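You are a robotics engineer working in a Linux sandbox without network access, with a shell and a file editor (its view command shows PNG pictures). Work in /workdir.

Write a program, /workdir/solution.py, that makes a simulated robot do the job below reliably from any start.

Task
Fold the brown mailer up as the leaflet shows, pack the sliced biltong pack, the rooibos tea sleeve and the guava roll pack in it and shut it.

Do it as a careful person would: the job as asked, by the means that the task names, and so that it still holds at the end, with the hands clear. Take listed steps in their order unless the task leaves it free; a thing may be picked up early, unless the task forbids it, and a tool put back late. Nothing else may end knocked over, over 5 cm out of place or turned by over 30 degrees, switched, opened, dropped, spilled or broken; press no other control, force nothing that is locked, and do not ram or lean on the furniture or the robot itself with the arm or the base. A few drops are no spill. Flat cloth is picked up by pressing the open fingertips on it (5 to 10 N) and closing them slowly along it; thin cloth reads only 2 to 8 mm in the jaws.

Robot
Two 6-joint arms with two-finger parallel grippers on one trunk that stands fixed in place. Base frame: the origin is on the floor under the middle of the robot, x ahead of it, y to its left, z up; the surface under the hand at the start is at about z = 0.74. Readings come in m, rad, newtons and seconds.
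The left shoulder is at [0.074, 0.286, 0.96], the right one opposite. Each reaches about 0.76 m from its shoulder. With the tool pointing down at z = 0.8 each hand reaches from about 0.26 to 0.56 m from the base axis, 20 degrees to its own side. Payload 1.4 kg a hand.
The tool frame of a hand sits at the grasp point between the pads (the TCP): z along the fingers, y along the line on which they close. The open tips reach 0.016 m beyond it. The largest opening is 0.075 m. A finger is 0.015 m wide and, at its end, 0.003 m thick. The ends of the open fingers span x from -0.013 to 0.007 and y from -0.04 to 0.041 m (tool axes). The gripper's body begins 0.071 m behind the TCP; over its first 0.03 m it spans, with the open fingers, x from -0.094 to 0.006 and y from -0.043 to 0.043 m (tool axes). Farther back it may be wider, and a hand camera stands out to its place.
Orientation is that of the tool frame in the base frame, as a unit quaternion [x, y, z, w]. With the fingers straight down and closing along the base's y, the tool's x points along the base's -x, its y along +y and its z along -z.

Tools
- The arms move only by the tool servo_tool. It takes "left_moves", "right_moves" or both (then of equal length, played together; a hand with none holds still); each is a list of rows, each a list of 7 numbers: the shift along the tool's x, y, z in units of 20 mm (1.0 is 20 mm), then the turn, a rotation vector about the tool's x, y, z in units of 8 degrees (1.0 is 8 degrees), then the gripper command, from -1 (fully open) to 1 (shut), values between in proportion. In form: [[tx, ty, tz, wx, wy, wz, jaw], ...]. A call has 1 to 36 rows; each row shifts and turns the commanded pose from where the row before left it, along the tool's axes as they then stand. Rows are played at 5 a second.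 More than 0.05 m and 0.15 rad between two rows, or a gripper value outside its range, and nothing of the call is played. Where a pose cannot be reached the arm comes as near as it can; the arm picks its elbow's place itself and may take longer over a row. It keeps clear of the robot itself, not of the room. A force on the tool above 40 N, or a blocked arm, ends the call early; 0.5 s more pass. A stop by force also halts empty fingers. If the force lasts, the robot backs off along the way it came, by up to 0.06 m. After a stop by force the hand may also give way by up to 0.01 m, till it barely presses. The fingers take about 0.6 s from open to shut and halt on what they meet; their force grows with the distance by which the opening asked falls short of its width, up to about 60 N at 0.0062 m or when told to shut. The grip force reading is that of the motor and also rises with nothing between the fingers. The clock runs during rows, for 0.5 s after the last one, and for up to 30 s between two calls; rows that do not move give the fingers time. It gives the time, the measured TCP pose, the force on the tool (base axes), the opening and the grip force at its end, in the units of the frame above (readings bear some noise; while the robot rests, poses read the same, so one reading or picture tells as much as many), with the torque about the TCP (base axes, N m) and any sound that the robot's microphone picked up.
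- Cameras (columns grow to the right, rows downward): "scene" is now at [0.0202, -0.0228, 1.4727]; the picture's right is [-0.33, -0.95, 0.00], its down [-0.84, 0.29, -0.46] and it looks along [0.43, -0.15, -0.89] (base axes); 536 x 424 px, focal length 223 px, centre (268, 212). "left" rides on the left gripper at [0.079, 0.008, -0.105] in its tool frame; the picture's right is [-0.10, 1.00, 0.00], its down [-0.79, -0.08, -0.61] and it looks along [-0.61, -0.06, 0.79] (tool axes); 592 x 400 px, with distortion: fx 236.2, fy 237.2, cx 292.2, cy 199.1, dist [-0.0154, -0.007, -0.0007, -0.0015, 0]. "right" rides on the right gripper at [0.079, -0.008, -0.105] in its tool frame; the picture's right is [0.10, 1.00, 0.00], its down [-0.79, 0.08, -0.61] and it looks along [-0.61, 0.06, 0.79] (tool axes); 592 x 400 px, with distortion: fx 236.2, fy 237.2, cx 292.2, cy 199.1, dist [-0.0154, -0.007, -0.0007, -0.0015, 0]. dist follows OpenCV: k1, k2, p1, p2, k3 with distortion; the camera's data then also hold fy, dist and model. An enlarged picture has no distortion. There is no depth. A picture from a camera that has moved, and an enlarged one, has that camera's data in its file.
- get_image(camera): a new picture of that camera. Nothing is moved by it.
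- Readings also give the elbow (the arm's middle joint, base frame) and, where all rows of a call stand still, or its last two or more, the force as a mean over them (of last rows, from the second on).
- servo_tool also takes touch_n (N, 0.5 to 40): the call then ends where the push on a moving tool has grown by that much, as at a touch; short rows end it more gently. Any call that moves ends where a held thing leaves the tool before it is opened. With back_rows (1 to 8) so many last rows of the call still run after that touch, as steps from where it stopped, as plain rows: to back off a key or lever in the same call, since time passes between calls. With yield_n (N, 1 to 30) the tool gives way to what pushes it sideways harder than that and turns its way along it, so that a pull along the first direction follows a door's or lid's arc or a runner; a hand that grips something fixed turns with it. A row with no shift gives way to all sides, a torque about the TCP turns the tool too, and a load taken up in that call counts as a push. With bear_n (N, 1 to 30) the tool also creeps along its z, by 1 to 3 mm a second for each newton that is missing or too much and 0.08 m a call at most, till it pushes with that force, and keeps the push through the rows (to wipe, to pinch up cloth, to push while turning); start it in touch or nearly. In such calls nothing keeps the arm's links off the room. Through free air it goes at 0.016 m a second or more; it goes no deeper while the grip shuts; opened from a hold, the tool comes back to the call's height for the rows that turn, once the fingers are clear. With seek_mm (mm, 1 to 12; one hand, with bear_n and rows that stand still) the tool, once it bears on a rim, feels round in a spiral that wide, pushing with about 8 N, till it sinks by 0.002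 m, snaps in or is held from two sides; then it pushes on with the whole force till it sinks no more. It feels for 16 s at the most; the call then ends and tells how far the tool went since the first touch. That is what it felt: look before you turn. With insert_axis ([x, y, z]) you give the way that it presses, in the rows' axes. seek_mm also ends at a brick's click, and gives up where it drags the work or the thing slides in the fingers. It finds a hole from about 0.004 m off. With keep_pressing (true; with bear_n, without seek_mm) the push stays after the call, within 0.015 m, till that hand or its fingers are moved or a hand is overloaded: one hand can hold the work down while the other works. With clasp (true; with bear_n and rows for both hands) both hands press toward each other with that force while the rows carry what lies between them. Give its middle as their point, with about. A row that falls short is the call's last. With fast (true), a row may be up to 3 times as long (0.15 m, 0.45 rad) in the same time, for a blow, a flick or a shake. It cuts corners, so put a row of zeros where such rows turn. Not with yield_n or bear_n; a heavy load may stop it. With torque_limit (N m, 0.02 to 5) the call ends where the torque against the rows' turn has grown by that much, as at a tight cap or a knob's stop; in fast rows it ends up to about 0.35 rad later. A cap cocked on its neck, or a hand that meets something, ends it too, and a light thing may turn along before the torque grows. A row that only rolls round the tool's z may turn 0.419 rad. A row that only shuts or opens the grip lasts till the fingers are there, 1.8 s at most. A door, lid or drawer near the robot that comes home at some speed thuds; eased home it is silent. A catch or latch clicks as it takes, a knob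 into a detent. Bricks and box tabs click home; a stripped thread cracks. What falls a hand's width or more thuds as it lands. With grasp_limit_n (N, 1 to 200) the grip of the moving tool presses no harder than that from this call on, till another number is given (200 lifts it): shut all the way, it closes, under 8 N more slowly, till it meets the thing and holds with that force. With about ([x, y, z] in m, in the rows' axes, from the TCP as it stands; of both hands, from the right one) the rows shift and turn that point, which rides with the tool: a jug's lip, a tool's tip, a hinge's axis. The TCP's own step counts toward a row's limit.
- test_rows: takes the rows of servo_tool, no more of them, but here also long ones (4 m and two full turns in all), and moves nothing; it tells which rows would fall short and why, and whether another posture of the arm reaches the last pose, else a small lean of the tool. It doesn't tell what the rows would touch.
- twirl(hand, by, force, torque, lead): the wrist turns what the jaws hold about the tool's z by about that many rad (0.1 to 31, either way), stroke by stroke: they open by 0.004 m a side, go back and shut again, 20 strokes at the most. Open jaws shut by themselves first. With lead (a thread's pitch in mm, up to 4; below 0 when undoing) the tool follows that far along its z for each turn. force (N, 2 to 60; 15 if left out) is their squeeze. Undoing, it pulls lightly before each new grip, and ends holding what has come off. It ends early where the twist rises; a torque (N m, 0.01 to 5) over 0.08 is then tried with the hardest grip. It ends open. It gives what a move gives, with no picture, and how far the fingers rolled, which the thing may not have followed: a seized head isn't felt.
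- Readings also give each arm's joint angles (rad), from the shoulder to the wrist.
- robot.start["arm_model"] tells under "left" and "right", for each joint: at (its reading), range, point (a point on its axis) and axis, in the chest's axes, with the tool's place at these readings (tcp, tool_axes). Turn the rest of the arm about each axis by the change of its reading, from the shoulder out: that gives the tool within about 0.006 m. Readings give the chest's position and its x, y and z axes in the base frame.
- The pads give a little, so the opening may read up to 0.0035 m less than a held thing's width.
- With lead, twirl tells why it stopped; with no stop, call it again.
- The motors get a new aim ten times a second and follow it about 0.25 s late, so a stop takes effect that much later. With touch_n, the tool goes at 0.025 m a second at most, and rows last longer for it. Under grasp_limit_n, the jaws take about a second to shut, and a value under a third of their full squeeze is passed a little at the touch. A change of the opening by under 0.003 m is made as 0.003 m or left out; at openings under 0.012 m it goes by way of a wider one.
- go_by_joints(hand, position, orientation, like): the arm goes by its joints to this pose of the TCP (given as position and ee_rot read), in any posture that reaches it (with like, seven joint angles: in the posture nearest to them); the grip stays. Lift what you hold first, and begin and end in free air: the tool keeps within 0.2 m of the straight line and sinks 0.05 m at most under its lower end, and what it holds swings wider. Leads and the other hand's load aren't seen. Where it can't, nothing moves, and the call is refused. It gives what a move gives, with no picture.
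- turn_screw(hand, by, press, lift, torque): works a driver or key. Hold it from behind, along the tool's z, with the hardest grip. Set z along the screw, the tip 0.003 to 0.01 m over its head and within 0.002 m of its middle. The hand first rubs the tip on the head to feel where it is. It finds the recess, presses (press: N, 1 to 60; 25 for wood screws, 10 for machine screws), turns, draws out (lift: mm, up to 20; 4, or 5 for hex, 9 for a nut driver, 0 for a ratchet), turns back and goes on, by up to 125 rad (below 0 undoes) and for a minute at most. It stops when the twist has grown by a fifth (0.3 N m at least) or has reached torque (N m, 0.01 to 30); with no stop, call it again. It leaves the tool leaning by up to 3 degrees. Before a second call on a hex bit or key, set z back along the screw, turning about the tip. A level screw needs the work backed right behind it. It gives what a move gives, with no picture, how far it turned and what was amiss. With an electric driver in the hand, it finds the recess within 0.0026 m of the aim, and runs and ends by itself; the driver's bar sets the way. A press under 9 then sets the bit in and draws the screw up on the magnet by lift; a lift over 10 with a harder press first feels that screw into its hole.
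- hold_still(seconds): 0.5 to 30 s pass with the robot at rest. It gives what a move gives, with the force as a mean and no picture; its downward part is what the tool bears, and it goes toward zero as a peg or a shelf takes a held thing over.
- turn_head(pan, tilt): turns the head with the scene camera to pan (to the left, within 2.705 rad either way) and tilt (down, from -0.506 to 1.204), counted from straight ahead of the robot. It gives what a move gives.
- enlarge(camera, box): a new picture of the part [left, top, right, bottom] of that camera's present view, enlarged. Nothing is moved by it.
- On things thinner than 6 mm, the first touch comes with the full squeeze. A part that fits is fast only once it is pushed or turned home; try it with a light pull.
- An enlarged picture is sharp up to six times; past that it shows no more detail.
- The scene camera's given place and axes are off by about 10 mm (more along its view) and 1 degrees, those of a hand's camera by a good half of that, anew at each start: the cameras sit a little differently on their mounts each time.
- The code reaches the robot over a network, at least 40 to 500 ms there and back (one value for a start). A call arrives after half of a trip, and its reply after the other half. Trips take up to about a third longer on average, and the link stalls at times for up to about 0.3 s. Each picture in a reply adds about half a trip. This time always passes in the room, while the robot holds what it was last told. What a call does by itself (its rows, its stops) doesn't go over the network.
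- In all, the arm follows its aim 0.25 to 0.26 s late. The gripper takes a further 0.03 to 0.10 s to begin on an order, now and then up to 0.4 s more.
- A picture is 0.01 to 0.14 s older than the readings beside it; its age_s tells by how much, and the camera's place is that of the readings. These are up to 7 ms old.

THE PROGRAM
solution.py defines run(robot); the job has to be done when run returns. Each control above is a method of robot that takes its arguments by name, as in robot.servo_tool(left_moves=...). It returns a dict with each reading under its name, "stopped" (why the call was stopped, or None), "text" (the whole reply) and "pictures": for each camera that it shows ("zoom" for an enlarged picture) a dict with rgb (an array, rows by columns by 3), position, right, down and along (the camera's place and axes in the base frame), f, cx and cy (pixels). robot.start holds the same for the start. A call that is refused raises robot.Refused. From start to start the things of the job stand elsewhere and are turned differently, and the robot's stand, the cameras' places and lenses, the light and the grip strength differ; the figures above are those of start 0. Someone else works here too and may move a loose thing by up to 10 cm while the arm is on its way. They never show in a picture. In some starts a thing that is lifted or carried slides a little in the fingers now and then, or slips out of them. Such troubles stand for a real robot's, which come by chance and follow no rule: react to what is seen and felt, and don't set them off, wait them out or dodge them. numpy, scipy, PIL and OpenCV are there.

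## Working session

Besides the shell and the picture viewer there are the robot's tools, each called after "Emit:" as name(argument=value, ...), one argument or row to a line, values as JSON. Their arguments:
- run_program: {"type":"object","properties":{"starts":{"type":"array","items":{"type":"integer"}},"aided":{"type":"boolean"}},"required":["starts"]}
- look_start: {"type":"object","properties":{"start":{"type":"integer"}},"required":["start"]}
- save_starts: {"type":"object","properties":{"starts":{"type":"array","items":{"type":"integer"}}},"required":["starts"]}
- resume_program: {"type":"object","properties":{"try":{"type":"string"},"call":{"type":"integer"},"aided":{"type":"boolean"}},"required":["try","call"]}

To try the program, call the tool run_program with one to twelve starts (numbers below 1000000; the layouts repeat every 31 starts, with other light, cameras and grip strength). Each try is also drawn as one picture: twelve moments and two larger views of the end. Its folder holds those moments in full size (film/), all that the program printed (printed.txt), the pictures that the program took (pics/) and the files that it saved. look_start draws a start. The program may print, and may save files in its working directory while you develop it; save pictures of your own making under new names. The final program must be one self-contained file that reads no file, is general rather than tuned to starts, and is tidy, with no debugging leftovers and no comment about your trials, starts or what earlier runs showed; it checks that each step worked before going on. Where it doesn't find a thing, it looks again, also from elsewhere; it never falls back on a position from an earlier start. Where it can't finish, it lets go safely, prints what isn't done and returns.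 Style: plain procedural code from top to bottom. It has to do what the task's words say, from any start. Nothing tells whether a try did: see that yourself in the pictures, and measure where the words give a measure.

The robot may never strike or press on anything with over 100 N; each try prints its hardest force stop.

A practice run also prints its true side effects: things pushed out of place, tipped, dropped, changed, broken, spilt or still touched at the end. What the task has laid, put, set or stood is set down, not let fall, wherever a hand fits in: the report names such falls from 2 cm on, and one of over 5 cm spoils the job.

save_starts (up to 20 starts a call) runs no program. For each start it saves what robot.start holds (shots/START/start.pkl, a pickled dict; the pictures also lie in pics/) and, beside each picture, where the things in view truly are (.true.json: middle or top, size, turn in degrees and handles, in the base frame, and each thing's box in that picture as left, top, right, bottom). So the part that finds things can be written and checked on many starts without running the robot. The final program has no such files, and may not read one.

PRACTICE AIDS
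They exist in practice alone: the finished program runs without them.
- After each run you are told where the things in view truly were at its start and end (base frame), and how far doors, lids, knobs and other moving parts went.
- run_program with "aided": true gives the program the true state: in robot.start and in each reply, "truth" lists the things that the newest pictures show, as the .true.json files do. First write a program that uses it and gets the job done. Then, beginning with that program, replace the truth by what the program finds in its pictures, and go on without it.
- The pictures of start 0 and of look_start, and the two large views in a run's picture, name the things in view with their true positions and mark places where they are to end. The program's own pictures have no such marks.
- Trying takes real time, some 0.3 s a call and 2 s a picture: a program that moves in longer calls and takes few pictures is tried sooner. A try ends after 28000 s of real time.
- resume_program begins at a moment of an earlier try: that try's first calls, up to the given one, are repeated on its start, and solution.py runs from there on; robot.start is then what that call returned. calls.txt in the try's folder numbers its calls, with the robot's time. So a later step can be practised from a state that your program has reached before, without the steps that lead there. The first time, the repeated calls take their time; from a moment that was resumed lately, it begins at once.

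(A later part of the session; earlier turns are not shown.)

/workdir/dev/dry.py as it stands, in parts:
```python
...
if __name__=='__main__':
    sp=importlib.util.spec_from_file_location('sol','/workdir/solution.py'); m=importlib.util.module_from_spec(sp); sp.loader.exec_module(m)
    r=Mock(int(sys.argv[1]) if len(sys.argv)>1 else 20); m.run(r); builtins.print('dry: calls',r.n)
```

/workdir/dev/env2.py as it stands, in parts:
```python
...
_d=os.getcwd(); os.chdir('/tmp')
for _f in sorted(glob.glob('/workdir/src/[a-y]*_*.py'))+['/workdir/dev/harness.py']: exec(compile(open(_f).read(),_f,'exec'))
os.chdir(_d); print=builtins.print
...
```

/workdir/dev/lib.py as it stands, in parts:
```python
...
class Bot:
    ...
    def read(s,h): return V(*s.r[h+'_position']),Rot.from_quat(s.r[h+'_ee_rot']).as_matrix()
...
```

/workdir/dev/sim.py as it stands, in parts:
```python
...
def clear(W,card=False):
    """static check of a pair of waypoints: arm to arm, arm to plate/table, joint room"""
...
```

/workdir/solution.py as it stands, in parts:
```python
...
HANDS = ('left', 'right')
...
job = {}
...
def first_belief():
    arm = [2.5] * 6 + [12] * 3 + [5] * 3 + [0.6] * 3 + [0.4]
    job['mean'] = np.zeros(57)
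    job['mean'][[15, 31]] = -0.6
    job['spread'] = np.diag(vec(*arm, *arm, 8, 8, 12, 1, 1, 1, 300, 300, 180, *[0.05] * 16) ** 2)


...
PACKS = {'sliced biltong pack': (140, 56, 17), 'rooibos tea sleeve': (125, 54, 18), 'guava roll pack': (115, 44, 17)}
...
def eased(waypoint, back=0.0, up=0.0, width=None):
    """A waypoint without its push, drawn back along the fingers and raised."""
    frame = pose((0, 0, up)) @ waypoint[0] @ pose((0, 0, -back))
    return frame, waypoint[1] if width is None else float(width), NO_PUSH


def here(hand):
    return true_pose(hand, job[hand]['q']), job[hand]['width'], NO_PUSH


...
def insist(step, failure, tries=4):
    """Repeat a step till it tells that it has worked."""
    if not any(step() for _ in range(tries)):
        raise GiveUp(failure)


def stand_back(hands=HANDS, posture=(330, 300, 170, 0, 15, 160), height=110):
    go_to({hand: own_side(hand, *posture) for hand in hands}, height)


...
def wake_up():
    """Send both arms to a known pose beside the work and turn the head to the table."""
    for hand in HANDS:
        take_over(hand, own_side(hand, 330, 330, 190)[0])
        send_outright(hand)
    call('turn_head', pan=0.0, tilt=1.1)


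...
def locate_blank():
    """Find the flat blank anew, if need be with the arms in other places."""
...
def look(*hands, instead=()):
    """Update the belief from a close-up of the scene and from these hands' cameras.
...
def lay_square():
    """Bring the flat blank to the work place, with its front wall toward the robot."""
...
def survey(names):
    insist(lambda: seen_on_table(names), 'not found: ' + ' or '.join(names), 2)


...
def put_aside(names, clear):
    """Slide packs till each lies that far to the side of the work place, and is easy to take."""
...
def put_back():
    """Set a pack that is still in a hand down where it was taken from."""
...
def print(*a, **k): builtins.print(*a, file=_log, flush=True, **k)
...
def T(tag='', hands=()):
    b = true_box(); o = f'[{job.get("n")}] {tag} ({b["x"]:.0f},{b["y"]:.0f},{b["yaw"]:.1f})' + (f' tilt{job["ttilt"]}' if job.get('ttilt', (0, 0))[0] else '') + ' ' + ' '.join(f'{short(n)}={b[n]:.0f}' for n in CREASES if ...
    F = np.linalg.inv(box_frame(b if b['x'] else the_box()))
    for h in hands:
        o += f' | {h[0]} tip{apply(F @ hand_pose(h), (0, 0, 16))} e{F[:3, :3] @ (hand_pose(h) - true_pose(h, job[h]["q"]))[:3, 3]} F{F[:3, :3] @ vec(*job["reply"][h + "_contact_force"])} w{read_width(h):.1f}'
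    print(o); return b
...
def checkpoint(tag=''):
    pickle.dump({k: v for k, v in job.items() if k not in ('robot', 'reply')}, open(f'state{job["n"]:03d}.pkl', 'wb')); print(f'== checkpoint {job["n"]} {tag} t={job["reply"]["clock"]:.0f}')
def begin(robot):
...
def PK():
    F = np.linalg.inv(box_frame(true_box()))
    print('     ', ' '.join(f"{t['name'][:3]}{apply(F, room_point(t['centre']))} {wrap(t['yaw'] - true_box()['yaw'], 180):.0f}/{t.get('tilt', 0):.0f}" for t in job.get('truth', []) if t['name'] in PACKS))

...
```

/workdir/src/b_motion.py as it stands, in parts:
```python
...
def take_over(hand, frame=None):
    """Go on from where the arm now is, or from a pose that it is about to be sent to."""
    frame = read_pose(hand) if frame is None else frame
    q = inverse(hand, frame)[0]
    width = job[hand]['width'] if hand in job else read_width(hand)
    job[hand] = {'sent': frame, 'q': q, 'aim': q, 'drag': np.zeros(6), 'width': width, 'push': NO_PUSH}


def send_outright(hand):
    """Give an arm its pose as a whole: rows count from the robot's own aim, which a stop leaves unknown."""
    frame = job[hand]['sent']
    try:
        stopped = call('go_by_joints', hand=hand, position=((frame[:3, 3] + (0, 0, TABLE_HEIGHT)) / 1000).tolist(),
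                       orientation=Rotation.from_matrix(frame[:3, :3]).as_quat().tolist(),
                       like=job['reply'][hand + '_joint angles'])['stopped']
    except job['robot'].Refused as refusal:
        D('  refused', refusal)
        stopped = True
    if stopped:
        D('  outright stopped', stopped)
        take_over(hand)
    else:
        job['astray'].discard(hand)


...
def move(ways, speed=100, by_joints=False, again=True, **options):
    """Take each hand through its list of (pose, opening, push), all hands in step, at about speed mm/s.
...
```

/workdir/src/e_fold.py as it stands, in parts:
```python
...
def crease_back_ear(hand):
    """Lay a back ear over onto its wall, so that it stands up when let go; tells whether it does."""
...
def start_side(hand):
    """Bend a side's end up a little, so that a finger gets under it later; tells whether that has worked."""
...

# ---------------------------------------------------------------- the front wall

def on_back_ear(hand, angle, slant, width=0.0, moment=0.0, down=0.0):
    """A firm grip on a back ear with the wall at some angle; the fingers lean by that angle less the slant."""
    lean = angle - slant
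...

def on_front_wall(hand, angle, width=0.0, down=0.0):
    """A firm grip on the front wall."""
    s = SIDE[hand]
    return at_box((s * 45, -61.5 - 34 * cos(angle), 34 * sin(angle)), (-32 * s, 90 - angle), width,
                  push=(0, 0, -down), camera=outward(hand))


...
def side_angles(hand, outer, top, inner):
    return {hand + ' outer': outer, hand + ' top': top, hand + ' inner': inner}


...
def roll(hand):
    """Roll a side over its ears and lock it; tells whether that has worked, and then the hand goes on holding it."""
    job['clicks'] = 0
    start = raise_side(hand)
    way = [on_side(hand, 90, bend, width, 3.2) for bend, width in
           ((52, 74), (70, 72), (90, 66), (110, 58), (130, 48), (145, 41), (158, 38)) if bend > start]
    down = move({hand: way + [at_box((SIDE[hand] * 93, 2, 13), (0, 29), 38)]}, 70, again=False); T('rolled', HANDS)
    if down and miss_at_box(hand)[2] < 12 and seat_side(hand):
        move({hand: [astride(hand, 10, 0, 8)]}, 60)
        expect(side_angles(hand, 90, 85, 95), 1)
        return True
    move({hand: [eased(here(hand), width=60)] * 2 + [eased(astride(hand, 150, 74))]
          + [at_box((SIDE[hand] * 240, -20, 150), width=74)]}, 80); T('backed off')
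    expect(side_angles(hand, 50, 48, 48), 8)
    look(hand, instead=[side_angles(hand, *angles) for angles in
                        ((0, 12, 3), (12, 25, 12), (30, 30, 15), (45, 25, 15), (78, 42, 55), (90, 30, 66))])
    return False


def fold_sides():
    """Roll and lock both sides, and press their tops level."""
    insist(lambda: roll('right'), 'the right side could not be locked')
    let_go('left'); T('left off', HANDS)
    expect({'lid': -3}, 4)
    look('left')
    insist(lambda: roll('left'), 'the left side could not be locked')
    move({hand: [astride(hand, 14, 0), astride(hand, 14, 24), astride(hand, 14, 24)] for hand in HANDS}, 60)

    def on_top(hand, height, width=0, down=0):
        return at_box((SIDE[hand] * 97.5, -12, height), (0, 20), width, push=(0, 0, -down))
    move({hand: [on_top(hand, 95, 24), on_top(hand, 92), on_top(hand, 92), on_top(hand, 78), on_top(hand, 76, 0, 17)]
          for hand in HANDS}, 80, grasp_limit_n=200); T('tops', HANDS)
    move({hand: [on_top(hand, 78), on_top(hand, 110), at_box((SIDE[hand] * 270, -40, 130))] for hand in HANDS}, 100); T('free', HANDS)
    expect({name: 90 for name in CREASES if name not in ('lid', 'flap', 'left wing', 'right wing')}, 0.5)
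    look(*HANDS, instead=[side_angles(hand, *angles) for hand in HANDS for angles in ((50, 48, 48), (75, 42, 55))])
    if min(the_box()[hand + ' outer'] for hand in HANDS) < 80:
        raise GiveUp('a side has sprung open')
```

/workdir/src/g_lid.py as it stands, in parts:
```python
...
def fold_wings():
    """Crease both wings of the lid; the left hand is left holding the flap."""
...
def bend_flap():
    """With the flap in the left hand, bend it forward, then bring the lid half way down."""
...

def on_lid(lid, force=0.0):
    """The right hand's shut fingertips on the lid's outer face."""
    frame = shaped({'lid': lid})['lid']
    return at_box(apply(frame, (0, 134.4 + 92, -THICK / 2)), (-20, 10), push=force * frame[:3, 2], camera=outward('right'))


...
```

View /workdir/pics/m.png

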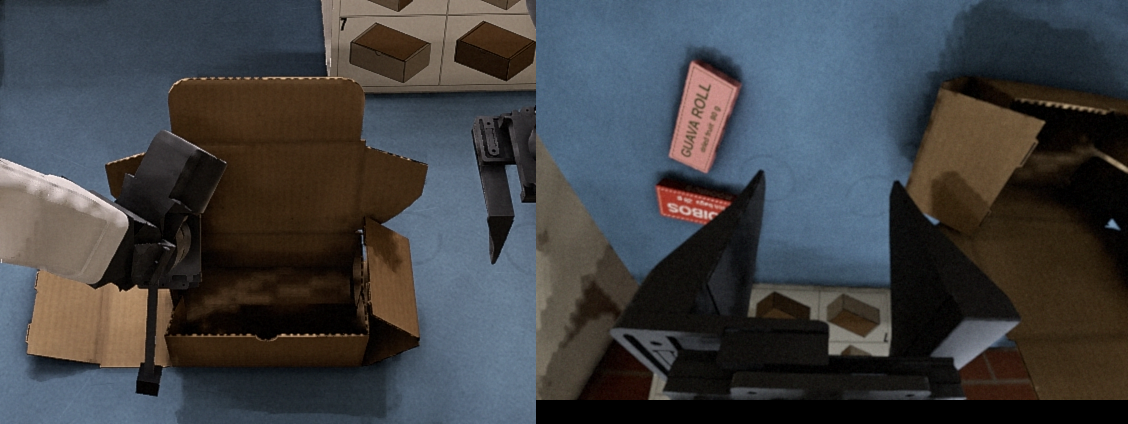

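```bash
cd /workdir; python - <<'E'
s=open('src/e_fold.py').read()
s=s.replace("((0, 12, 3), (12, 25, 12), (30, 30, 15), (45, 25, 15), (78, 42, 55), (90, 30, 66))","((0, 12, 3), (12, 25, 12), (30, 30, 15), (45, 25, 15), (88, 80, 90))")
s=s.replace("look(*HANDS, instead=[side_angles(hand, *angles) for hand in HANDS for angles in ((50, 48, 48), (75, 42, 55))])","look(*HANDS, instead=[side_angles(hand, 50, 48, 48) for hand in HANDS])")
s=s.replace('''

# ---------------------------------------------------------------- the front wall
''','''

def start_creases():
    for hand in HANDS:
        insist(lambda: crease_back_ear(hand), f'the {hand} back ear could not be folded')
    for hand in HANDS[::-1]:
        insist(lambda: start_side(hand), f'the {hand} side could not be lifted')


# ---------------------------------------------------------------- the front wall
''')
s=s.replace('''def on_front_wall(''','''def raise_front_wall():
    insist(start_front_wall, 'the front wall could not be lifted')
    insist(crease_front_wall, 'the front wall does not stay up')


def on_front_wall(''')
open('src/e_fold.py','w').write(s)
s=open('src/b_motion.py').read()
s=s.replace('''            row = re.search(r'in row (\\d+)', job['reply']['stopped'] or '')
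            if not (row and again):
''','''            stopped = job['reply']['stopped'] or ''
            row = re.search(r'in row (\\d+)', stopped)
            slid_off = 'left the tool' in stopped and not job['held']
            if not (row and (again or slid_off)):
''')
open('src/b_motion.py','w').write(s)
s=open('src/g_lid.py').read()
s=s.replace('''def on_lid(''','''def fold_lid():
    fold_wings()
    bend_flap()


def on_lid(''')
open('src/g_lid.py','w').write(s)
E
cat > src/h_run.py <<'E'


# ---------------------------------------------------------------- the job

def get_ready():
    wake_up()
    insist(calibrate, 'the hands could not be located in the pictures', 3); T('start')


def clear_work_place():
    survey(list(PACKS))
    put_aside(list(PACKS), 325); PK()


def place_blank():
    stand_back()
    locate_blank()
    lay_square()
    look(); T('square')


def stand_down():
    """Set down what is held, let go of the mailer and take both hands clear."""
    put_back()
    loose = {hand: eased(here(hand), width=max(30, job[hand]['width'])) for hand in HANDS}
    move({hand: [waypoint] * 3 + [eased(waypoint, 70)] for hand, waypoint in loose.items()}, 60)
    stand_back(height=200)


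STEPS = (('finding the mailer', get_ready),
         ('clearing the work place', clear_work_place),
         ('laying the mailer square', place_blank),
         ('folding the back ears', start_creases),
         ('raising the front wall', raise_front_wall),
         ('folding the front ears', fold_front_ears),
         ('raising the back wall', raise_back_wall),
         ('locking the sides', fold_sides),
         ('packing', pack),
         ("folding the lid's wings and flap", fold_lid),
         ('shutting the lid', shut_lid))


def run(robot):
    job.clear()
    job.update(robot=robot, reply=robot.start, astray=set(), clicks=0, spots={}, held=None)
    first_belief()
    for hand in HANDS:
        take_over(hand)
    for done, (_, step) in enumerate(STEPS):
        try:
            step()
        except (GiveUp, robot.Refused) as trouble:
            stand_down()
            print(f'Stopped: {trouble}.  Not done:', ', '.join(name for name, _ in STEPS[done:]) + '.')
            return
    print('The mailer is folded, packed and shut.')
E
cat > dev/full.py <<'E'
STRICT = 0
def run(robot):
    begin(robot); job.setdefault('held', None); job.setdefault('spots', {})
    try:
        for i in range(job.get('stage', 0), len(STEPS)):
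            STEPS[i][1](); job['stage'] = i + 1; checkpoint(STEPS[i][1].__name__)
            if STEPS[i][1].__name__ == globals().get('UNTIL'): break
        else: print('ALL DONE')
    except GiveUp as e: print('GIVE UP', e); T('gave up'); stand_down()
    T('end'); PK()
E
cat > dev/strip.py <<'E'
"""build the final solution.py: src without the debugging calls"""
import ast, glob, re, sys
src = ''.join(open(f).read() for f in sorted(glob.glob('/workdir/src/[a-y]*_*.py'), key=lambda f: f.encode()))
DEBUG = {'D', 'T', 'SH', 'PK', 'ERR'}
lines = src.split('\n'); cuts = []
for node in ast.walk(ast.parse(src)):
    if isinstance(node, ast.Expr) and isinstance(node.value, ast.Call) and getattr(node.value.func, 'id', '') in DEBUG:
        assert node.lineno == node.end_lineno; cuts.append((node.lineno - 1, node.col_offset, node.end_col_offset, ''))
    if isinstance(node, ast.Call) and getattr(node.func, 'id', '') == 'keep':
        cuts.append((node.lineno - 1, node.col_offset, node.end_col_offset, ast.get_source_segment(src, node.args[0])))
for i, a, b, new in sorted(cuts, reverse=True): lines[i] = lines[i][:a] + new + lines[i][b:]
out = []
for i, l in enumerate(lines):
    if any(c[0] == i for c in cuts):
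        l = re.sub(r'[;\s]+$', '', l)
        if not l.strip(): continue
    out.append(l)
text = '\n'.join(out).replace('except job[\'robot\'].Refused as refusal:', 'except job[\'robot\'].Refused:')
text = re.sub(r"\n *view\['fit'\] = .*", '', text)
ast.parse(text); open(sys.argv[1] if len(sys.argv) > 1 else '/workdir/solution.py', 'w').write(text)
print(len(out), 'lines;', 'long:', [i + 1 for i, l in enumerate(text.split('\n')) if len(l) > 125], 'semi:', [i + 1 for i, l in enumerate(text.split('\n')) if '; ' in l and '"""' not in l and '#' not in l])
E
python dev/strip.py /tmp/final.py; python -m pyflakes /tmp/final.py 2>&1 | head; dev/b.sh dev/full.py
```

```text
1841 lines; long: [1473, 1667, 1699, 1751] semi: [342, 864, 1191]
python3.13: No module named pyflakes
```

Emit:
run_program(
  starts=[2,4,5,6,7,8,9,10],
  aided=true,
)

```text
start 2: the program ran to its end; ended at 427 s after 216 calls; force stops 0; side effects: none; picture: runs/081_start2/film.png
truly, at the start (base frame, m): brown mailer middle [0.361, 0.014, 0.741], turned -107.0 degrees; sliced biltong pack middle [0.558, 0.387, 0.748], turned -91.0 degrees; brown mailer inside top [0.365, 0.013, 0.743], turned -107.0 degrees; rooibos tea sleeve middle [0.556, -0.289, 0.749], turned -100.0 degrees; guava roll pack middle [0.405, -0.294, 0.748], turned 154.0 degrees; brown mailer right outer wall middle [0.321, -0.12, 0.741], turned to -0.0 degrees (shut 90.0, open 0.0); brown mailer right wall top middle [0.31, -0.158, 0.741], turned to 0.0 degrees (shut 90.0, open 0.0); brown mailer right inner wall middle [0.299, -0.196, 0.741], turned to 0.0 degrees (shut 90.0, open 0.0); brown mailer right front ear middle [0.232, -0.081, 0.741], turned to -0.0 degrees (shut 90.0, open 0.0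); brown mailer right back ear middle [0.417, -0.136, 0.741], turned to 0.0 degrees (shut 90.0, open 0.0); brown mailer front wall middle [0.267, 0.042, 0.741], turned to 0.0 degrees (shut 90.0, open 0.0); brown mailer left front ear middle [0.305, 0.164, 0.741], turned to -0.0 degrees (shut 90.0, open 0.0); brown mailer back wall middle [0.455, -0.014, 0.741], turned to -0.0 degrees (shut 90.0, open 0.0); brown mailer left outer wall middle [0.401, 0.149, 0.741], turned to 0.0 degrees (shut 90.0, open 0.0); brown mailer right lid wing middle [0.513, -0.156, 0.741], turned to 0.0 degrees (shut 90.0, open 0.0); brown mailer left wall top middle [0.412, 0.187, 0.741], turned to 0.0 degrees (shut 90.0, open 0.0)
truly, at the end (base frame, m): brown mailer middle [0.404, -0.01, 0.741], turned -89.0 degrees; sliced biltong pack middle [0.525, 0.434, 0.748], turned -90.0 degrees; brown mailer inside top [0.408, -0.01, 0.743], turned -89.0 degrees; rooibos tea sleeve middle [0.539, -0.395, 0.749], turned -101.0 degrees; guava roll pack middle [0.416, -0.386, 0.748], turned 154.0 degrees; brown mailer left lid wing middle [0.466, 0.111, 0.875], turned to -1.4 degrees (shut 90.0, open 0.0); brown mailer right lid wing middle [0.471, -0.128, 0.875], turned to 0.0 degrees (shut 90.0, open 0.0); brown mailer left wall top middle [0.402, 0.09, 0.815], turned to 86.9 degrees (shut 90.0, open 0.0); brown mailer right wall top middle [0.406, -0.11, 0.814], turned to 93.1 degrees (shut 90.0, open 0.0); brown mailer right outer wall middle [0.407, -0.114, 0.778], turned to 89.6 degrees (shut 90.0, open 0.0); brown mailer left outer wall middle [0.402, 0.093, 0.778], turned to 89.6 degrees (shut 90.0, open 0.0); brown mailer left inner wall middle [0.402, 0.086, 0.779], turned to 92.6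 degrees (shut 90.0, open 0.0); brown mailer right inner wall middle [0.406, -0.107, 0.778], turned to 86.3 degrees (shut 90.0, open 0.0); brown mailer right back ear middle [0.441, -0.11, 0.777], turned to 89.6 degrees (shut 90.0, open 0.0); brown mailer tuck flap middle [0.471, -0.009, 0.967], turned to 0.1 degrees (shut 90.0, open 0.0); brown mailer lid middle [0.468, -0.009, 0.874], turned to -1.1 degrees (shut 90.0, open 0.0)
truly, parts that move: brown mailer right outer wall turns from 90 (shut) to 0 (open) degrees: -0 at the start, -0 to 90.3 on the way, 89.6 at the end; brown mailer right wall top turns from 90 (shut) to 0 (open) degrees: 0 at the start, 0 to 97.5 on the way, 93.1 at the end; brown mailer right inner wall turns from 90 (shut) to 0 (open) degrees: 0 at the start, -0.1 to 109.6 on the way, 86.3 at the end; brown mailer right front ear turns from 90 (shut) to 0 (open) degrees: -0 at the start, -77.5 to 172 on the way, 90 at the end; brown mailer right back ear turns from 90 (shut) to 0 (open) degrees: 0 at the start, 0 to 172 on the way, 89.6 at the end; brown mailer front wall turns from 90 (shut) to 0 (open) degrees: 0 at the start, 0 to 161 on the way, 91 at the end; brown mailer left front ear turns from 90 (shut) to 0 (open) degrees: -0 at the start, -77.5 to 172 on the way, 90 at the end; brown mailer back wall turns from 90 (shut) to 0 (open) degrees: -0 at the start, -0 to 90.9 on the way, 89.2 at the end

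start 4: the program ran to its end; ended at 558 s after 149 calls; force stops 0; side effects: none; picture: runs/081_start4/film.png
truly, at the start (base frame, m): brown mailer middle [0.382, -0.036, 0.741], turned 142.0 degrees; sliced biltong pack middle [0.544, 0.344, 0.748], turned 31.0 degrees; brown mailer inside top [0.38, -0.039, 0.743], turned 142.0 degrees; rooibos tea sleeve middle [0.449, -0.388, 0.749], turned 174.0 degrees; guava roll pack middle [0.405, -0.491, 0.748], turned 40.0 degrees; brown mailer left lid wing middle [0.357, -0.263, 0.741], turned to 0.0 degrees (shut 90.0, open 0.0); brown mailer lid middle [0.263, -0.189, 0.741], turned to -0.0 degrees (shut 90.0, open 0.0); brown mailer tuck flap middle [0.206, -0.262, 0.741], turned to -0.0 degrees (shut 90.0, open 0.0); brown mailer left back ear middle [0.423, -0.191, 0.741], turned to 0.0 degrees (shut 90.0, open 0.0); brown mailer back wall middle [0.322, -0.113, 0.741], turned to -0.0 degrees (shut 90.0, open 0.0); brown mailer right lid wing middle [0.168, -0.116, 0.741], turned to 0.0 degrees (shut 90.0, open 0.0); brown mailer right front ear middle [0.341, 0.119, 0.741], turned to -0.0 degrees (shut 90.0, open 0.0); brown mailer left outer wall middle [0.493, -0.122, 0.741], turned to 0.0 degrees (shut 90.0, open 0.0); brown mailer right back ear middle [0.222, -0.034, 0.741], turned to 0.0 degrees (shut 90.0, open 0.0); brown mailer left wall top middle [0.524, -0.147, 0.741], turned to 0.0 degrees (shut 90.0, open 0.0); brown mailer right inner wall middle [0.209, 0.099, 0.741], turned to 0.0 degrees (shut 90.0, open 0.0)
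truly, at the end (base frame, m): brown mailer middle [0.47, 0.025, 0.756], turned -86.0 degrees; sliced biltong pack middle [0.544, 0.42, 0.748], turned 32.0 degrees; brown mailer inside top [0.475, 0.025, 0.757], turned -86.0 degrees; rooibos tea sleeve middle [0.449, -0.388, 0.749], turned 174.0 degrees; guava roll pack middle [0.405, -0.491, 0.748], turned 40.0 degrees; brown mailer left front ear middle [0.397, 0.147, 0.806], turned to -0.7 degrees (shut 90.0, open 0.0); brown mailer left inner wall middle [0.457, 0.242, 0.766], turned to 2.2 degrees (shut 90.0, open 0.0); brown mailer left wall top middle [0.457, 0.204, 0.757], turned to 12.1 degrees (shut 90.0, open 0.0); brown mailer left outer wall middle [0.46, 0.164, 0.756], turned to 0.0 degrees (shut 90.0, open 0.0); brown mailer right front ear middle [0.416, -0.107, 0.806], turned to -0.7 degrees (shut 90.0, open 0.0); brown mailer right inner wall middle [0.489, -0.192, 0.768], turned to 0.7 degrees (shut 90.0, open 0.0); brown mailer right wall top middle [0.484, -0.155, 0.757], turned to 15.5 degrees (shut 90.0, open 0.0); brown mailer right outer wall middle [0.481, -0.115, 0.756], turned to 0.0 degrees (shut 90.0, open 0.0); brown mailer front wall middle [0.406, 0.02, 0.807], turned to 69.5 degrees (shut 90.0, open 0.0); brown mailer left back ear middle [0.558, 0.131, 0.77], turned to 89.8 degrees (shut 90.0, open 0.0); brown mailer right back ear middle [0.572, -0.068, 0.77], turned to 91.1 degrees (shut 90.0, open 0.0)
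truly, parts that move: brown mailer left lid wing turns from 90 (shut) to 0 (open) degrees: 0 at the start, 0 to 0.4 on the way, 0.2 at the end; brown mailer lid turns from 90 (shut) to 0 (open) degrees: -0 at the start, -0.8 to 0.1 on the way, -0.4 at the end; brown mailer tuck flap turns from 90 (shut) to 0 (open) degrees: -0 at the start, -0 to 0.5 on the way, 0.2 at the end; brown mailer left back ear turns from 90 (shut) to 0 (open) degrees: 0 at the start, 0 to 172 on the way, 89.8 at the end; brown mailer back wall turns from 90 (shut) to 0 (open) degrees: -0 at the start, -0 to 45.9 on the way, 13.8 at the end; brown mailer right lid wing turns from 90 (shut) to 0 (open) degrees: 0 at the start, 0 to 1 on the way, 0.9 at the end; brown mailer right front ear turns from 90 (shut) to 0 (open) degrees: -0 at the start, -1 to 0.3 on the way, -0.7 at the end; brown mailer left outer wall turns from 90 (shut) to 0 (open) degrees: 0 at the start, 0 to 0.5 on the way, 0 at the end

start 5: the program ran to its end; ended at 470 s after 235 calls; force stops 1, the hardest at 40 N; side effects: none; picture: runs/081_start5/film.png
truly, at the start (base frame, m): brown mailer middle [0.481, 0.088, 0.741], turned 155.0 degrees; sliced biltong pack middle [0.42, 0.362, 0.748], turned 151.0 degrees; brown mailer inside top [0.479, 0.085, 0.743], turned 155.0 degrees; rooibos tea sleeve middle [0.412, -0.312, 0.749], turned -142.0 degrees; guava roll pack middle [0.251, -0.397, 0.748], turned -51.0 degrees; brown mailer tuck flap middle [0.361, -0.173, 0.741], turned to -0.0 degrees (shut 90.0, open 0.0); brown mailer lid middle [0.399, -0.088, 0.741], turned to -0.0 degrees (shut 90.0, open 0.0); brown mailer right lid wing middle [0.291, -0.039, 0.741], turned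 to 0.0 degrees (shut 90.0, open 0.0); brown mailer left lid wing middle [0.508, -0.138, 0.741], turned to 0.0 degrees (shut 90.0, open 0.0); brown mailer back wall middle [0.44, -0.001, 0.741], turned to -0.0 degrees (shut 90.0, open 0.0); brown mailer right back ear middle [0.324, 0.054, 0.741], turned to 0.0 degrees (shut 90.0, open 0.0); brown mailer right inner wall middle [0.281, 0.18, 0.741], turned to 0.0 degrees (shut 90.0, open 0.0); brown mailer right wall top middle [0.317, 0.163, 0.741], turned to 0.0 degrees (shut 90.0, open 0.0); brown mailer right outer wall middle [0.353, 0.147, 0.741], turned to 0.0 degrees (shut 90.0, open 0.0); brown mailer left back ear middle [0.556, -0.053, 0.741], turned to 0.0 degrees (shut 90.0, open 0.0); brown mailer right front ear middle [0.405, 0.229, 0.741], turned to -0.0 degrees (shut 90.0, open 0.0)
truly, at the end (base frame, m): brown mailer middle [0.409, -0.003, 0.741], turned -75.0 degrees; sliced biltong pack middle [0.429, 0.435, 0.748], turned 151.0 degrees; brown mailer inside top [0.413, -0.002, 0.743], turned -75.0 degrees; rooibos tea sleeve middle [0.483, -0.386, 0.749], turned -143.0 degrees; guava roll pack middle [0.319, -0.398, 0.748], turned -51.0 degrees; brown mailer left inner wall middle [0.354, 0.208, 0.752], turned to 4.0 degrees (shut 90.0, open 0.0); brown mailer right inner wall middle [0.451, -0.164, 0.799], turned to 62.5 degrees (shut 90.0, open 0.0); brown mailer left wall top middle [0.364, 0.171, 0.742], turned to 11.0 degrees (shut 90.0, open 0.0); brown mailer right wall top middle [0.453, -0.173, 0.763], turned to 32.7 degrees (shut 90.0, open 0.0); brown mailer right front ear middle [0.401, -0.108, 0.777], turned to 89.0 degrees (shut 90.0, open 0.0); brown mailer left outer wall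 middle [0.374, 0.133, 0.742], turned to 0.1 degrees (shut 90.0, open 0.0); brown mailer left lid wing middle [0.532, 0.153, 0.833], turned to -0.0 degrees (shut 90.0, open 0.0); brown mailer left back ear middle [0.449, 0.116, 0.785], turned to 79.8 degrees (shut 90.0, open 0.0); brown mailer right outer wall middle [0.444, -0.137, 0.751], turned to 14.6 degrees (shut 90.0, open 0.0); brown mailer left front ear middle [0.35, 0.085, 0.777], turned to 91.6 degrees (shut 90.0, open 0.0); brown mailer right back ear middle [0.5, -0.083, 0.786], turned to 87.5 degrees (shut 90.0, open 0.0)
truly, parts that move: brown mailer tuck flap turns from 90 (shut) to 0 (open) degrees: -0 at the start, -0 to 0.4 on the way, 0.4 at the end; brown mailer lid turns from 90 (shut) to 0 (open) degrees: -0 at the start, -11.8 to 0.2 on the way, -0.5 at the end; brown mailer right lid wing turns from 90 (shut) to 0 (open) degrees: 0 at the start, 0 to 0.3 on the way, 0.2 at the end; brown mailer left lid wing turns from 90 (shut) to 0 (open) degrees: 0 at the start, -7.9 to 0.3 on the way, -0 at the end; brown mailer back wall turns from 90 (shut) to 0 (open) degrees: -0 at the start, -0 to 90.6 on the way, 43.5 at the end; brown mailer right back ear turns from 90 (shut) to 0 (open) degrees: 0 at the start, 0 to 172 on the way, 87.5 at the end; brown mailer right inner wall turns from 90 (shut) to 0 (open) degrees: 0 at the start, 0 to 113.9 on the way, 62.5 at the end; brown mailer right wall top turns from 90 (shut) to 0 (open) degrees: 0 at the start, 0 to 70 on the way, 32.7 at the end

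start 6: the program ran to its end; ended at 546 s after 223 calls; force stops 0; side effects: none; picture: runs/081_start6/film.png
truly, at the start (base frame, m): brown mailer middle [0.514, -0.06, 0.741], turned 46.0 degrees; sliced biltong pack middle [0.399, 0.354, 0.748], turned 126.0 degrees; brown mailer inside top [0.512, -0.057, 0.743], turned 46.0 degrees; rooibos tea sleeve middle [0.636, -0.269, 0.749], turned -148.0 degrees; guava roll pack middle [0.453, -0.332, 0.748], turned 68.0 degrees; brown mailer tuck flap middle [0.309, 0.14, 0.741], turned to -0.0 degrees (shut 90.0, open 0.0); brown mailer lid middle [0.375, 0.075, 0.741], turned to -0.0 degrees (shut 90.0, open 0.0); brown mailer left lid wing middle [0.292, -0.01, 0.741], turned to 0.0 degrees (shut 90.0, open 0.0); brown mailer right lid wing middle [0.459, 0.161, 0.741], turned to 0.0 degrees (shut 90.0, open 0.0); brown mailer back wall middle [0.444, 0.008, 0.741], turned to -0.0 degrees (shut 90.0, open 0.0); brown mailer left back ear middle [0.356, -0.084, 0.741], turned to 0.0 degrees (shut 90.0, open 0.0); brown mailer right back ear middle [0.534, 0.099, 0.741], turned to 0.0 degrees (shut 90.0, open 0.0); brown mailer left outer wall middle [0.417, -0.161, 0.741], turned to 0.0 degrees (shut 90.0, open 0.0); brown mailer right outer wall middle [0.612, 0.04, 0.741], turned to 0.0 degrees (shut 90.0, open 0.0); brown mailer left wall top middle [0.389, -0.189, 0.741], turned to 0.0 degrees (shut 90.0, open 0.0); brown mailer right wall top middle [0.64, 0.069, 0.741], turned to 0.0 degrees (shut 90.0, open 0.0)
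truly, at the end (base frame, m): brown mailer middle [0.408, -0.011, 0.742], turned -81.0 degrees; sliced biltong pack middle [0.41, 0.441, 0.748], turned 127.0 degrees; brown mailer inside top [0.412, -0.01, 0.743], turned -81.0 degrees; rooibos tea sleeve middle [0.527, -0.502, 0.749], turned -152.0 degrees; guava roll pack middle [0.459, -0.39, 0.748], turned 68.0 degrees; brown mailer right inner wall middle [0.43, -0.149, 0.829], turned to 68.4 degrees (shut 90.0, open 0.0); brown mailer right wall top middle [0.432, -0.166, 0.796], turned to 9.2 degrees (shut 90.0, open 0.0); brown mailer left inner wall middle [0.375, 0.204, 0.752], turned to 1.2 degrees (shut 90.0, open 0.0); brown mailer left wall top middle [0.381, 0.167, 0.742], turned to 12.9 degrees (shut 90.0, open 0.0); brown mailer right outer wall middle [0.428, -0.139, 0.767], turned to 44.7 degrees (shut 90.0, open 0.0); brown mailer right front ear middle [0.39, -0.109, 0.776], turned to 102.8 degrees (shut 90.0, open 0.0); brown mailer left outer wall middle [0.387, 0.127, 0.742], turned to 0.0 degrees (shut 90.0, open 0.0); brown mailer left back ear middle [0.458, 0.107, 0.785], turned to 71.9 degrees (shut 90.0, open 0.0); brown mailer left front ear middle [0.361, 0.08, 0.776], turned to 95.9 degrees (shut 90.0, open 0.0); brown mailer left lid wing middle [0.544, 0.131, 0.835], turned to -0.2 degrees (shut 90.0, open 0.0); brown mailer right back ear middle [0.489, -0.096, 0.786], turned to 96.8 degrees (shut 90.0, open 0.0)
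truly, parts that move: brown mailer tuck flap turns from 90 (shut) to 0 (open) degrees: -0 at the start, -0 to 0.1 on the way, 0.1 at the end; brown mailer lid turns from 90 (shut) to 0 (open) degrees: -0 at the start, -10.9 to 0.1 on the way, -1.2 at the end; brown mailer left lid wing turns from 90 (shut) to 0 (open) degrees: 0 at the start, -7.3 to 0.4 on the way, -0.2 at the end; brown mailer right lid wing turns from 90 (shut) to 0 (open) degrees: 0 at the start, 0 to 0.4 on the way, 0.2 at the end; brown mailer back wall turns from 90 (shut) to 0 (open) degrees: -0 at the start, -0 to 92 on the way, 45 at the end; brown mailer left back ear turns from 90 (shut) to 0 (open) degrees: 0 at the start, 0 to 172 on the way, 71.9 at the end; brown mailer right back ear turns from 90 (shut) to 0 (open) degrees: 0 at the start, 0 to 172 on the way, 96.8 at the end; brown mailer left outer wall turns from 90 (shut) to 0 (open) degrees: 0 at the start, 0 to 3.7 on the way, 0 at the end

start 7: the program ran to its end; ended at 328 s after 175 calls; force stops 0; side effects: none; picture: runs/081_start7/film.png
truly, at the start (base frame, m): brown mailer middle [0.253, -0.046, 0.741], turned -85.0 degrees; sliced biltong pack middle [0.499, 0.287, 0.748], turned 8.0 degrees; brown mailer inside top [0.257, -0.046, 0.743], turned -85.0 degrees; rooibos tea sleeve middle [0.469, -0.277, 0.749], turned 167.0 degrees; guava roll pack middle [0.306, -0.37, 0.748], turned -74.0 degrees; brown mailer right inner wall middle [0.272, -0.264, 0.741], turned to 0.0 degrees (shut 90.0, open 0.0); brown mailer left outer wall middle [0.241, 0.094, 0.741], turned to 0.0 degrees (shut 90.0, open 0.0); brown mailer right wall top middle [0.268, -0.225, 0.741], turned to 0.0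 degrees (shut 90.0, open 0.0); brown mailer left back ear middle [0.338, 0.09, 0.741], turned to 0.0 degrees (shut 90.0, open 0.0); brown mailer back wall middle [0.351, -0.037, 0.741], turned to -0.0 degrees (shut 90.0, open 0.0); brown mailer left wall top middle [0.237, 0.133, 0.741], turned to 0.0 degrees (shut 90.0, open 0.0); brown mailer right outer wall middle [0.265, -0.185, 0.741], turned to -0.0 degrees (shut 90.0, open 0.0); brown mailer right back ear middle [0.36, -0.165, 0.741], turned to 0.0 degrees (shut 90.0, open 0.0); brown mailer left front ear middle [0.145, 0.073, 0.741], turned to -0.0 degrees (shut 90.0, open 0.0); brown mailer left inner wall middle [0.234, 0.172, 0.741], turned to 0.0 degrees (shut 90.0, open 0.0); brown mailer front wall middle [0.155, -0.054, 0.741], turned to 0.0 degrees (shut 90.0, open 0.0)
truly, at the end (base frame, m): brown mailer middle [0.446, 0.024, 0.741], turned -90.0 degrees; sliced biltong pack middle [0.5, 0.401, 0.748], turned 9.0 degrees; brown mailer inside top [0.45, 0.024, 0.743], turned -90.0 degrees; rooibos tea sleeve middle [0.478, -0.376, 0.749], turned 166.0 degrees; guava roll pack middle [0.305, -0.394, 0.748], turned -74.0 degrees; brown mailer left inner wall middle [0.448, 0.242, 0.753], turned to 3.8 degrees (shut 90.0, open 0.0); brown mailer left front ear middle [0.35, 0.153, 0.742], turned to 0.1 degrees (shut 90.0, open 0.0); brown mailer right inner wall middle [0.444, -0.193, 0.752], turned to 1.5 degrees (shut 90.0, open 0.0); brown mailer left wall top middle [0.447, 0.204, 0.742], turned to 11.7 degrees (shut 90.0, open 0.0); brown mailer left outer wall middle [0.447, 0.164, 0.742], turned to 0.0 degrees (shut 90.0, open 0.0); brown mailer right wall top middle [0.444, -0.156, 0.742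], turned to 13.6 degrees (shut 90.0, open 0.0); brown mailer right front ear middle [0.348, -0.103, 0.742], turned to 0.1 degrees (shut 90.0, open 0.0); brown mailer right outer wall middle [0.445, -0.116, 0.742], turned to 0.0 degrees (shut 90.0, open 0.0); brown mailer left back ear middle [0.532, 0.124, 0.779], turned to 89.4 degrees (shut 90.0, open 0.0); brown mailer front wall middle [0.348, 0.025, 0.742], turned to 0.2 degrees (shut 90.0, open 0.0); brown mailer right back ear middle [0.53, -0.076, 0.779], turned to 90.4 degrees (shut 90.0, open 0.0)
truly, parts that move: brown mailer right inner wall turns from 90 (shut) to 0 (open) degrees: 0 at the start, 0 to 16.2 on the way, 1.5 at the end; brown mailer left outer wall turns from 90 (shut) to 0 (open) degrees: 0 at the start, 0 to 0.3 on the way, 0 at the end; brown mailer right wall top turns from 90 (shut) to 0 (open) degrees: 0 at the start, 0 to 39 on the way, 13.6 at the end; brown mailer left back ear turns from 90 (shut) to 0 (open) degrees: 0 at the start, 0 to 172 on the way, 89.4 at the end; brown mailer back wall turns from 90 (shut) to 0 (open) degrees: -0 at the start, -0 to 46.4 on the way, 19.3 at the end; brown mailer left wall top turns from 90 (shut) to 0 (open) degrees: 0 at the start, 0 to 35.4 on the way, 11.7 at the end; brown mailer right outer wall turns from 90 (shut) to 0 (open) degrees: -0 at the start, -0 to 0.7 on the way, 0 at the end; brown mailer right back ear turns from 90 (shut) to 0 (open) degrees: 0 at the start, 0 to 172 on the way, 90.4 at the end

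start 8: the program ran to its end; ended at 634 s after 313 calls; force stops 0; side effects: none; picture: runs/081_start8/film.png
truly, at the start (base frame, m): brown mailer middle [0.335, -0.072, 0.741], turned -85.0 degrees; sliced biltong pack middle [0.66, 0.237, 0.748], turned -78.0 degrees; brown mailer inside top [0.339, -0.072, 0.743], turned -85.0 degrees; rooibos tea sleeve middle [0.5, -0.406, 0.749], turned -114.0 degrees; guava roll pack middle [0.523, -0.275, 0.748], turned 170.0 degrees; brown mailer left front ear middle [0.228, 0.047, 0.741], turned to -0.0 degrees (shut 90.0, open 0.0); brown mailer left outer wall middle [0.323, 0.067, 0.741], turned to 0.0 degrees (shut 90.0, open 0.0); brown mailer left wall top middle [0.32, 0.107, 0.741], turned to 0.0 degrees (shut 90.0, open 0.0); brown mailer front wall middle [0.238, -0.081, 0.741], turned to 0.0 degrees (shut 90.0, open 0.0); brown mailer left inner wall middle [0.316, 0.146, 0.741], turned to 0.0 degrees (shut 90.0, open 0.0); brown mailer left back ear middle [0.421, 0.063, 0.741], turned to 0.0 degrees (shut 90.0, open 0.0); brown mailer back wall middle [0.433, -0.064, 0.741], turned to -0.0 degrees (shut 90.0, open 0.0); brown mailer right wall top middle [0.35, -0.252, 0.741], turned to 0.0 degrees (shut 90.0, open 0.0); brown mailer right outer wall middle [0.347, -0.212, 0.741], turned to -0.0 degrees (shut 90.0, open 0.0); brown mailer right inner wall middle [0.354, -0.291, 0.741], turned to 0.0 degrees (shut 90.0, open 0.0); brown mailer right front ear middle [0.249, -0.208, 0.741], turned to -0.0 degrees (shut 90.0, open 0.0)
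truly, at the end (base frame, m): brown mailer left wall top middle [0.411, 0.095, 0.814], turned to 92.6 degrees (shut 90.0, open 0.0); brown mailer right wall top middle [0.412, -0.106, 0.815], turned to 89.2 degrees (shut 90.0, open 0.0); brown mailer right front ear middle [0.378, -0.106, 0.777], turned to 89.6 degrees (shut 90.0, open 0.0); brown mailer left outer wall middle [0.411, 0.098, 0.778], turned to 89.6 degrees (shut 90.0, open 0.0); brown mailer left lid wing middle [0.413, 0.082, 0.785], turned to 99.4 degrees (shut 90.0, open 0.0); brown mailer right outer wall middle [0.412, -0.109, 0.778], turned to 89.6 degrees (shut 90.0, open 0.0); brown mailer right lid wing middle [0.414, -0.093, 0.785], turned to 99.2 degrees (shut 90.0, open 0.0); brown mailer left inner wall middle [0.411, 0.091, 0.778], turned to 86.8 degrees (shut 90.0, open 0.0); brown mailer right inner wall middle [0.412, -0.102, 0.779], turned to 90.2 degrees (shut 90.0, open 0.0); brown mailer lid middle [0.412, -0.005, 0.812], turned to 91.4 degrees (shut 90.0, open 0.0); brown mailer front wall middle [0.35, -0.006, 0.778], turned to 89.3 degrees (shut 90.0, open 0.0); brown mailer tuck flap middle [0.353, -0.006, 0.777], turned to 88.3 degrees (shut 90.0, open 0.0); brown mailer back wall middle [0.473, -0.005, 0.778], turned to 90.9 degrees (shut 90.0, open 0.0)
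truly, parts that move: brown mailer left front ear turns from 90 (shut) to 0 (open) degrees: -0 at the start, -76.6 to 172 on the way, 89.6 at the end; brown mailer left outer wall turns from 90 (shut) to 0 (open) degrees: 0 at the start, 0 to 90.3 on the way, 89.6 at the end; brown mailer left wall top turns from 90 (shut) to 0 (open) degrees: 0 at the start, 0 to 97.9 on the way, 92.6 at the end; brown mailer front wall turns from 90 (shut) to 0 (open) degrees: 0 at the start, 0 to 160.8 on the way, 89.3 at the end; brown mailer left inner wall turns from 90 (shut) to 0 (open) degrees: 0 at the start, -0.1 to 110.3 on the way, 86.8 at the end; brown mailer left back ear turns from 90 (shut) to 0 (open) degrees: 0 at the start, 0 to 172 on the way, 89.6 at the end; brown mailer back wall turns from 90 (shut) to 0 (open) degrees: -0 at the start, -0 to 91 on the way, 90.9 at the end; brown mailer right wall top turns from 90 (shut) to 0 (open) degrees: 0 at the start, 0 to 91.7 on the way, 89.2 at the end

start 9: the program ran to its end; ended at 60 s after 68 calls; force stops 0; side effects: none; picture: runs/081_start9/film.png
truly, at the start (base frame, m): brown mailer middle [0.289, -0.123, 0.741], turned -102.0 degrees; sliced biltong pack middle [0.356, 0.348, 0.748], turned 42.0 degrees; brown mailer inside top [0.293, -0.124, 0.743], turned -102.0 degrees; rooibos tea sleeve middle [0.552, -0.387, 0.749], turned -5.0 degrees; guava roll pack middle [0.41, -0.477, 0.748], turned -50.0 degrees; brown mailer left outer wall middle [0.318, 0.014, 0.741], turned to 0.0 degrees (shut 90.0, open 0.0); brown mailer left front ear middle [0.221, 0.022, 0.741], turned to -0.0 degrees (shut 90.0, open 0.0); brown mailer left wall top middle [0.327, 0.053,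 0.741], turned to 0.0 degrees (shut 90.0, open 0.0); brown mailer left inner wall middle [0.335, 0.091, 0.741], turned to 0.0 degrees (shut 90.0, open 0.0); brown mailer left back ear middle [0.41, -0.019, 0.741], turned to 0.0 degrees (shut 90.0, open 0.0); brown mailer front wall middle [0.193, -0.102, 0.741], turned to 0.0 degrees (shut 90.0, open 0.0); brown mailer back wall middle [0.385, -0.144, 0.741], turned to -0.0 degrees (shut 90.0, open 0.0); brown mailer right inner wall middle [0.242, -0.337, 0.741], turned to 0.0 degrees (shut 90.0, open 0.0); brown mailer left lid wing middle [0.504, -0.047, 0.741], turned to 0.0 degrees (shut 90.0, open 0.0); brown mailer right wall top middle [0.251, -0.299, 0.741], turned to 0.0 degrees (shut 90.0, open 0.0); brown mailer right front ear middle [0.167, -0.227, 0.741], turned to -0.0 degrees (shut 90.0, open 0.0)
truly, at the end (base frame, m): brown mailer middle [0.289, -0.123, 0.741], turned -102.0 degrees; sliced biltong pack middle [0.356, 0.348, 0.748], turned 42.0 degrees; brown mailer inside top [0.293, -0.124, 0.743], turned -102.0 degrees; rooibos tea sleeve middle [0.552, -0.387, 0.749], turned -5.0 degrees; guava roll pack middle [0.41, -0.477, 0.748], turned -50.0 degrees; brown mailer right back ear middle [0.356, -0.268, 0.741], turned to 0.0 degrees (shut 90.0, open 0.0); brown mailer right wall top middle [0.251, -0.299, 0.741], turned to 0.0 degrees (shut 90.0, open 0.0); brown mailer right outer wall middle [0.259, -0.26, 0.741], turned to 0.0 degrees (shut 90.0, open 0.0); brown mailer right inner wall middle [0.242, -0.337, 0.741], turned to 0.0 degrees (shut 90.0, open 0.0); brown mailer right lid wing middle [0.454, -0.281, 0.741], turned to 0.0 degrees (shut 90.0, open 0.0); brown mailer back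 wall middle [0.385, -0.144, 0.741], turned to -0.0 degrees (shut 90.0, open 0.0); brown mailer right front ear middle [0.167, -0.227, 0.741], turned to -0.0 degrees (shut 90.0, open 0.0); brown mailer lid middle [0.479, -0.164, 0.741], turned to -0.0 degrees (shut 90.0, open 0.0); brown mailer left inner wall middle [0.335, 0.091, 0.741], turned to 0.0 degrees (shut 90.0, open 0.0); brown mailer front wall middle [0.193, -0.102, 0.741], turned to 0.0 degrees (shut 90.0, open 0.0); brown mailer left wall top middle [0.327, 0.053, 0.741], turned to 0.0 degrees (shut 90.0, open 0.0)
truly, parts that move: brown mailer left outer wall turns from 90 (shut) to 0 (open) degrees: 0 at the start, 0 to 0 on the way, 0 at the end; brown mailer left front ear turns from 90 (shut) to 0 (open) degrees: -0 at the start, -0 to -0 on the way, -0 at the end; brown mailer left wall top turns from 90 (shut) to 0 (open) degrees: 0 at the start, 0 to 0 on the way, 0 at the end; brown mailer left inner wall turns from 90 (shut) to 0 (open) degrees: 0 at the start, 0 to 0 on the way, 0 at the end; brown mailer left back ear turns from 90 (shut) to 0 (open) degrees: 0 at the start, 0 to 0 on the way, 0 at the end; brown mailer front wall turns from 90 (shut) to 0 (open) degrees: 0 at the start, 0 to 0 on the way, 0 at the end; brown mailer back wall turns from 90 (shut) to 0 (open) degrees: -0 at the start, -0 to -0 on the way, -0 at the end; brown mailer right inner wall turns from 90 (shut) to 0 (open) degrees: 0 at the start, 0 to 0 on the way, 0 at the end

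start 10: the program ran to its end; ended at 588 s after 301 calls; force stops 1, the hardest at 40 N; side effects: none; picture: runs/081_start10/film.png
truly, at the start (base frame, m): brown mailer middle [0.449, 0.006, 0.741], turned -41.0 degrees; sliced biltong pack middle [0.479, 0.329, 0.748], turned -158.0 degrees; brown mailer inside top [0.452, 0.009, 0.743], turned -41.0 degrees; rooibos tea sleeve middle [0.545, -0.336, 0.749], turned -143.0 degrees; guava roll pack middle [0.372, -0.393, 0.748], turned 12.0 degrees; brown mailer left outer wall middle [0.344, 0.098, 0.741], turned to 0.0 degrees (shut 90.0, open 0.0); brown mailer left wall top middle [0.314, 0.125, 0.741], turned to 0.0 degrees (shut 90.0, open 0.0); brown mailer left front ear middle [0.289, 0.018, 0.741], turned to -0.0 degrees (shut 90.0, open 0.0); brown mailer left inner wall middle [0.285, 0.151, 0.741], turned to 0.0 degrees (shut 90.0, open 0.0); brown mailer left back ear middle [0.418, 0.163, 0.741], turned to 0.0 degrees (shut 90.0, open 0.0); brown mailer front wall middle [0.384, -0.068, 0.741], turned to 0.0 degrees (shut 90.0, open 0.0); brown mailer back wall middle [0.514, 0.079, 0.741], turned to -0.0 degrees (shut 90.0, open 0.0); brown mailer left lid wing middle [0.489, 0.23, 0.741], turned to 0.0 degrees (shut 90.0, open 0.0); brown mailer lid middle [0.578, 0.151, 0.741], turned to -0.0 degrees (shut 90.0, open 0.0); brown mailer right front ear middle [0.481, -0.151, 0.741], turned to -0.0 degrees (shut 90.0, open 0.0); brown mailer right outer wall middle [0.554, -0.087, 0.741], turned to 0.0 degrees (shut 90.0, open 0.0)
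truly, at the end (base frame, m): brown mailer middle [0.402, 0.001, 0.741], turned -93.0 degrees; brown mailer left wall top middle [0.407, 0.101, 0.815], turned to 82.9 degrees (shut 90.0, open 0.0); brown mailer right wall top middle [0.398, -0.099, 0.815], turned to 89.7 degrees (shut 90.0, open 0.0); brown mailer left front ear middle [0.373, 0.103, 0.777], turned to 89.6 degrees (shut 90.0, open 0.0); brown mailer right front ear middle [0.364, -0.097, 0.777], turned to 89.7 degrees (shut 90.0, open 0.0); brown mailer left outer wall middle [0.407, 0.105, 0.778], turned to 89.7 degrees (shut 90.0, open 0.0); brown mailer left lid wing middle [0.408, 0.089, 0.785], turned to 98.8 degrees (shut 90.0, open 0.0); brown mailer right outer wall middle [0.398, -0.102, 0.778], turned to 89.6 degrees (shut 90.0, open 0.0); brown mailer right lid wing middle [0.4, -0.086, 0.785], turned to 99.1 degrees (shut 90.0, open 0.0); brown mailer left inner wall middle [0.407, 0.098, 0.779], turned to 96.5 degrees (shut 90.0, open 0.0); brown mailer right inner wall middle [0.398, -0.095, 0.779], turned to 89.7 degrees (shut 90.0, open 0.0); brown mailer lid middle [0.403, 0.001, 0.812], turned to 91.2 degrees (shut 90.0, open 0.0); brown mailer front wall middle [0.341, 0.004, 0.778], turned to 89.3 degrees (shut 90.0, open 0.0); brown mailer tuck flap middle [0.344, 0.004, 0.777], turned to 88.5 degrees (shut 90.0, open 0.0); brown mailer back wall middle [0.463, -0.001, 0.778], turned to 91.0 degrees (shut 90.0, open 0.0)
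truly, parts that move: brown mailer left outer wall turns from 90 (shut) to 0 (open) degrees: 0 at the start, 0 to 90.1 on the way, 89.7 at the end; brown mailer left wall top turns from 90 (shut) to 0 (open) degrees: 0 at the start, 0 to 97.9 on the way, 82.9 at the end; brown mailer left front ear turns from 90 (shut) to 0 (open) degrees: -0 at the start, -75.2 to 172 on the way, 89.6 at the end; brown mailer left inner wall turns from 90 (shut) to 0 (open) degrees: 0 at the start, 0 to 110.2 on the way, 96.5 at the end; brown mailer left back ear turns from 90 (shut) to 0 (open) degrees: 0 at the start, 0 to 172 on the way, 89.6 at the end; brown mailer front wall turns from 90 (shut) to 0 (open) degrees: 0 at the start, 0 to 160.3 on the way, 89.3 at the end; brown mailer back wall turns from 90 (shut) to 0 (open) degrees: -0 at the start, -0 to 91.1 on the way, 91 at the end; brown mailer left lid wing turns from 90 (shut) to 0 (open) degrees: 0 at the start, -1.3 to 172 on the way, 98.8 at the end
```

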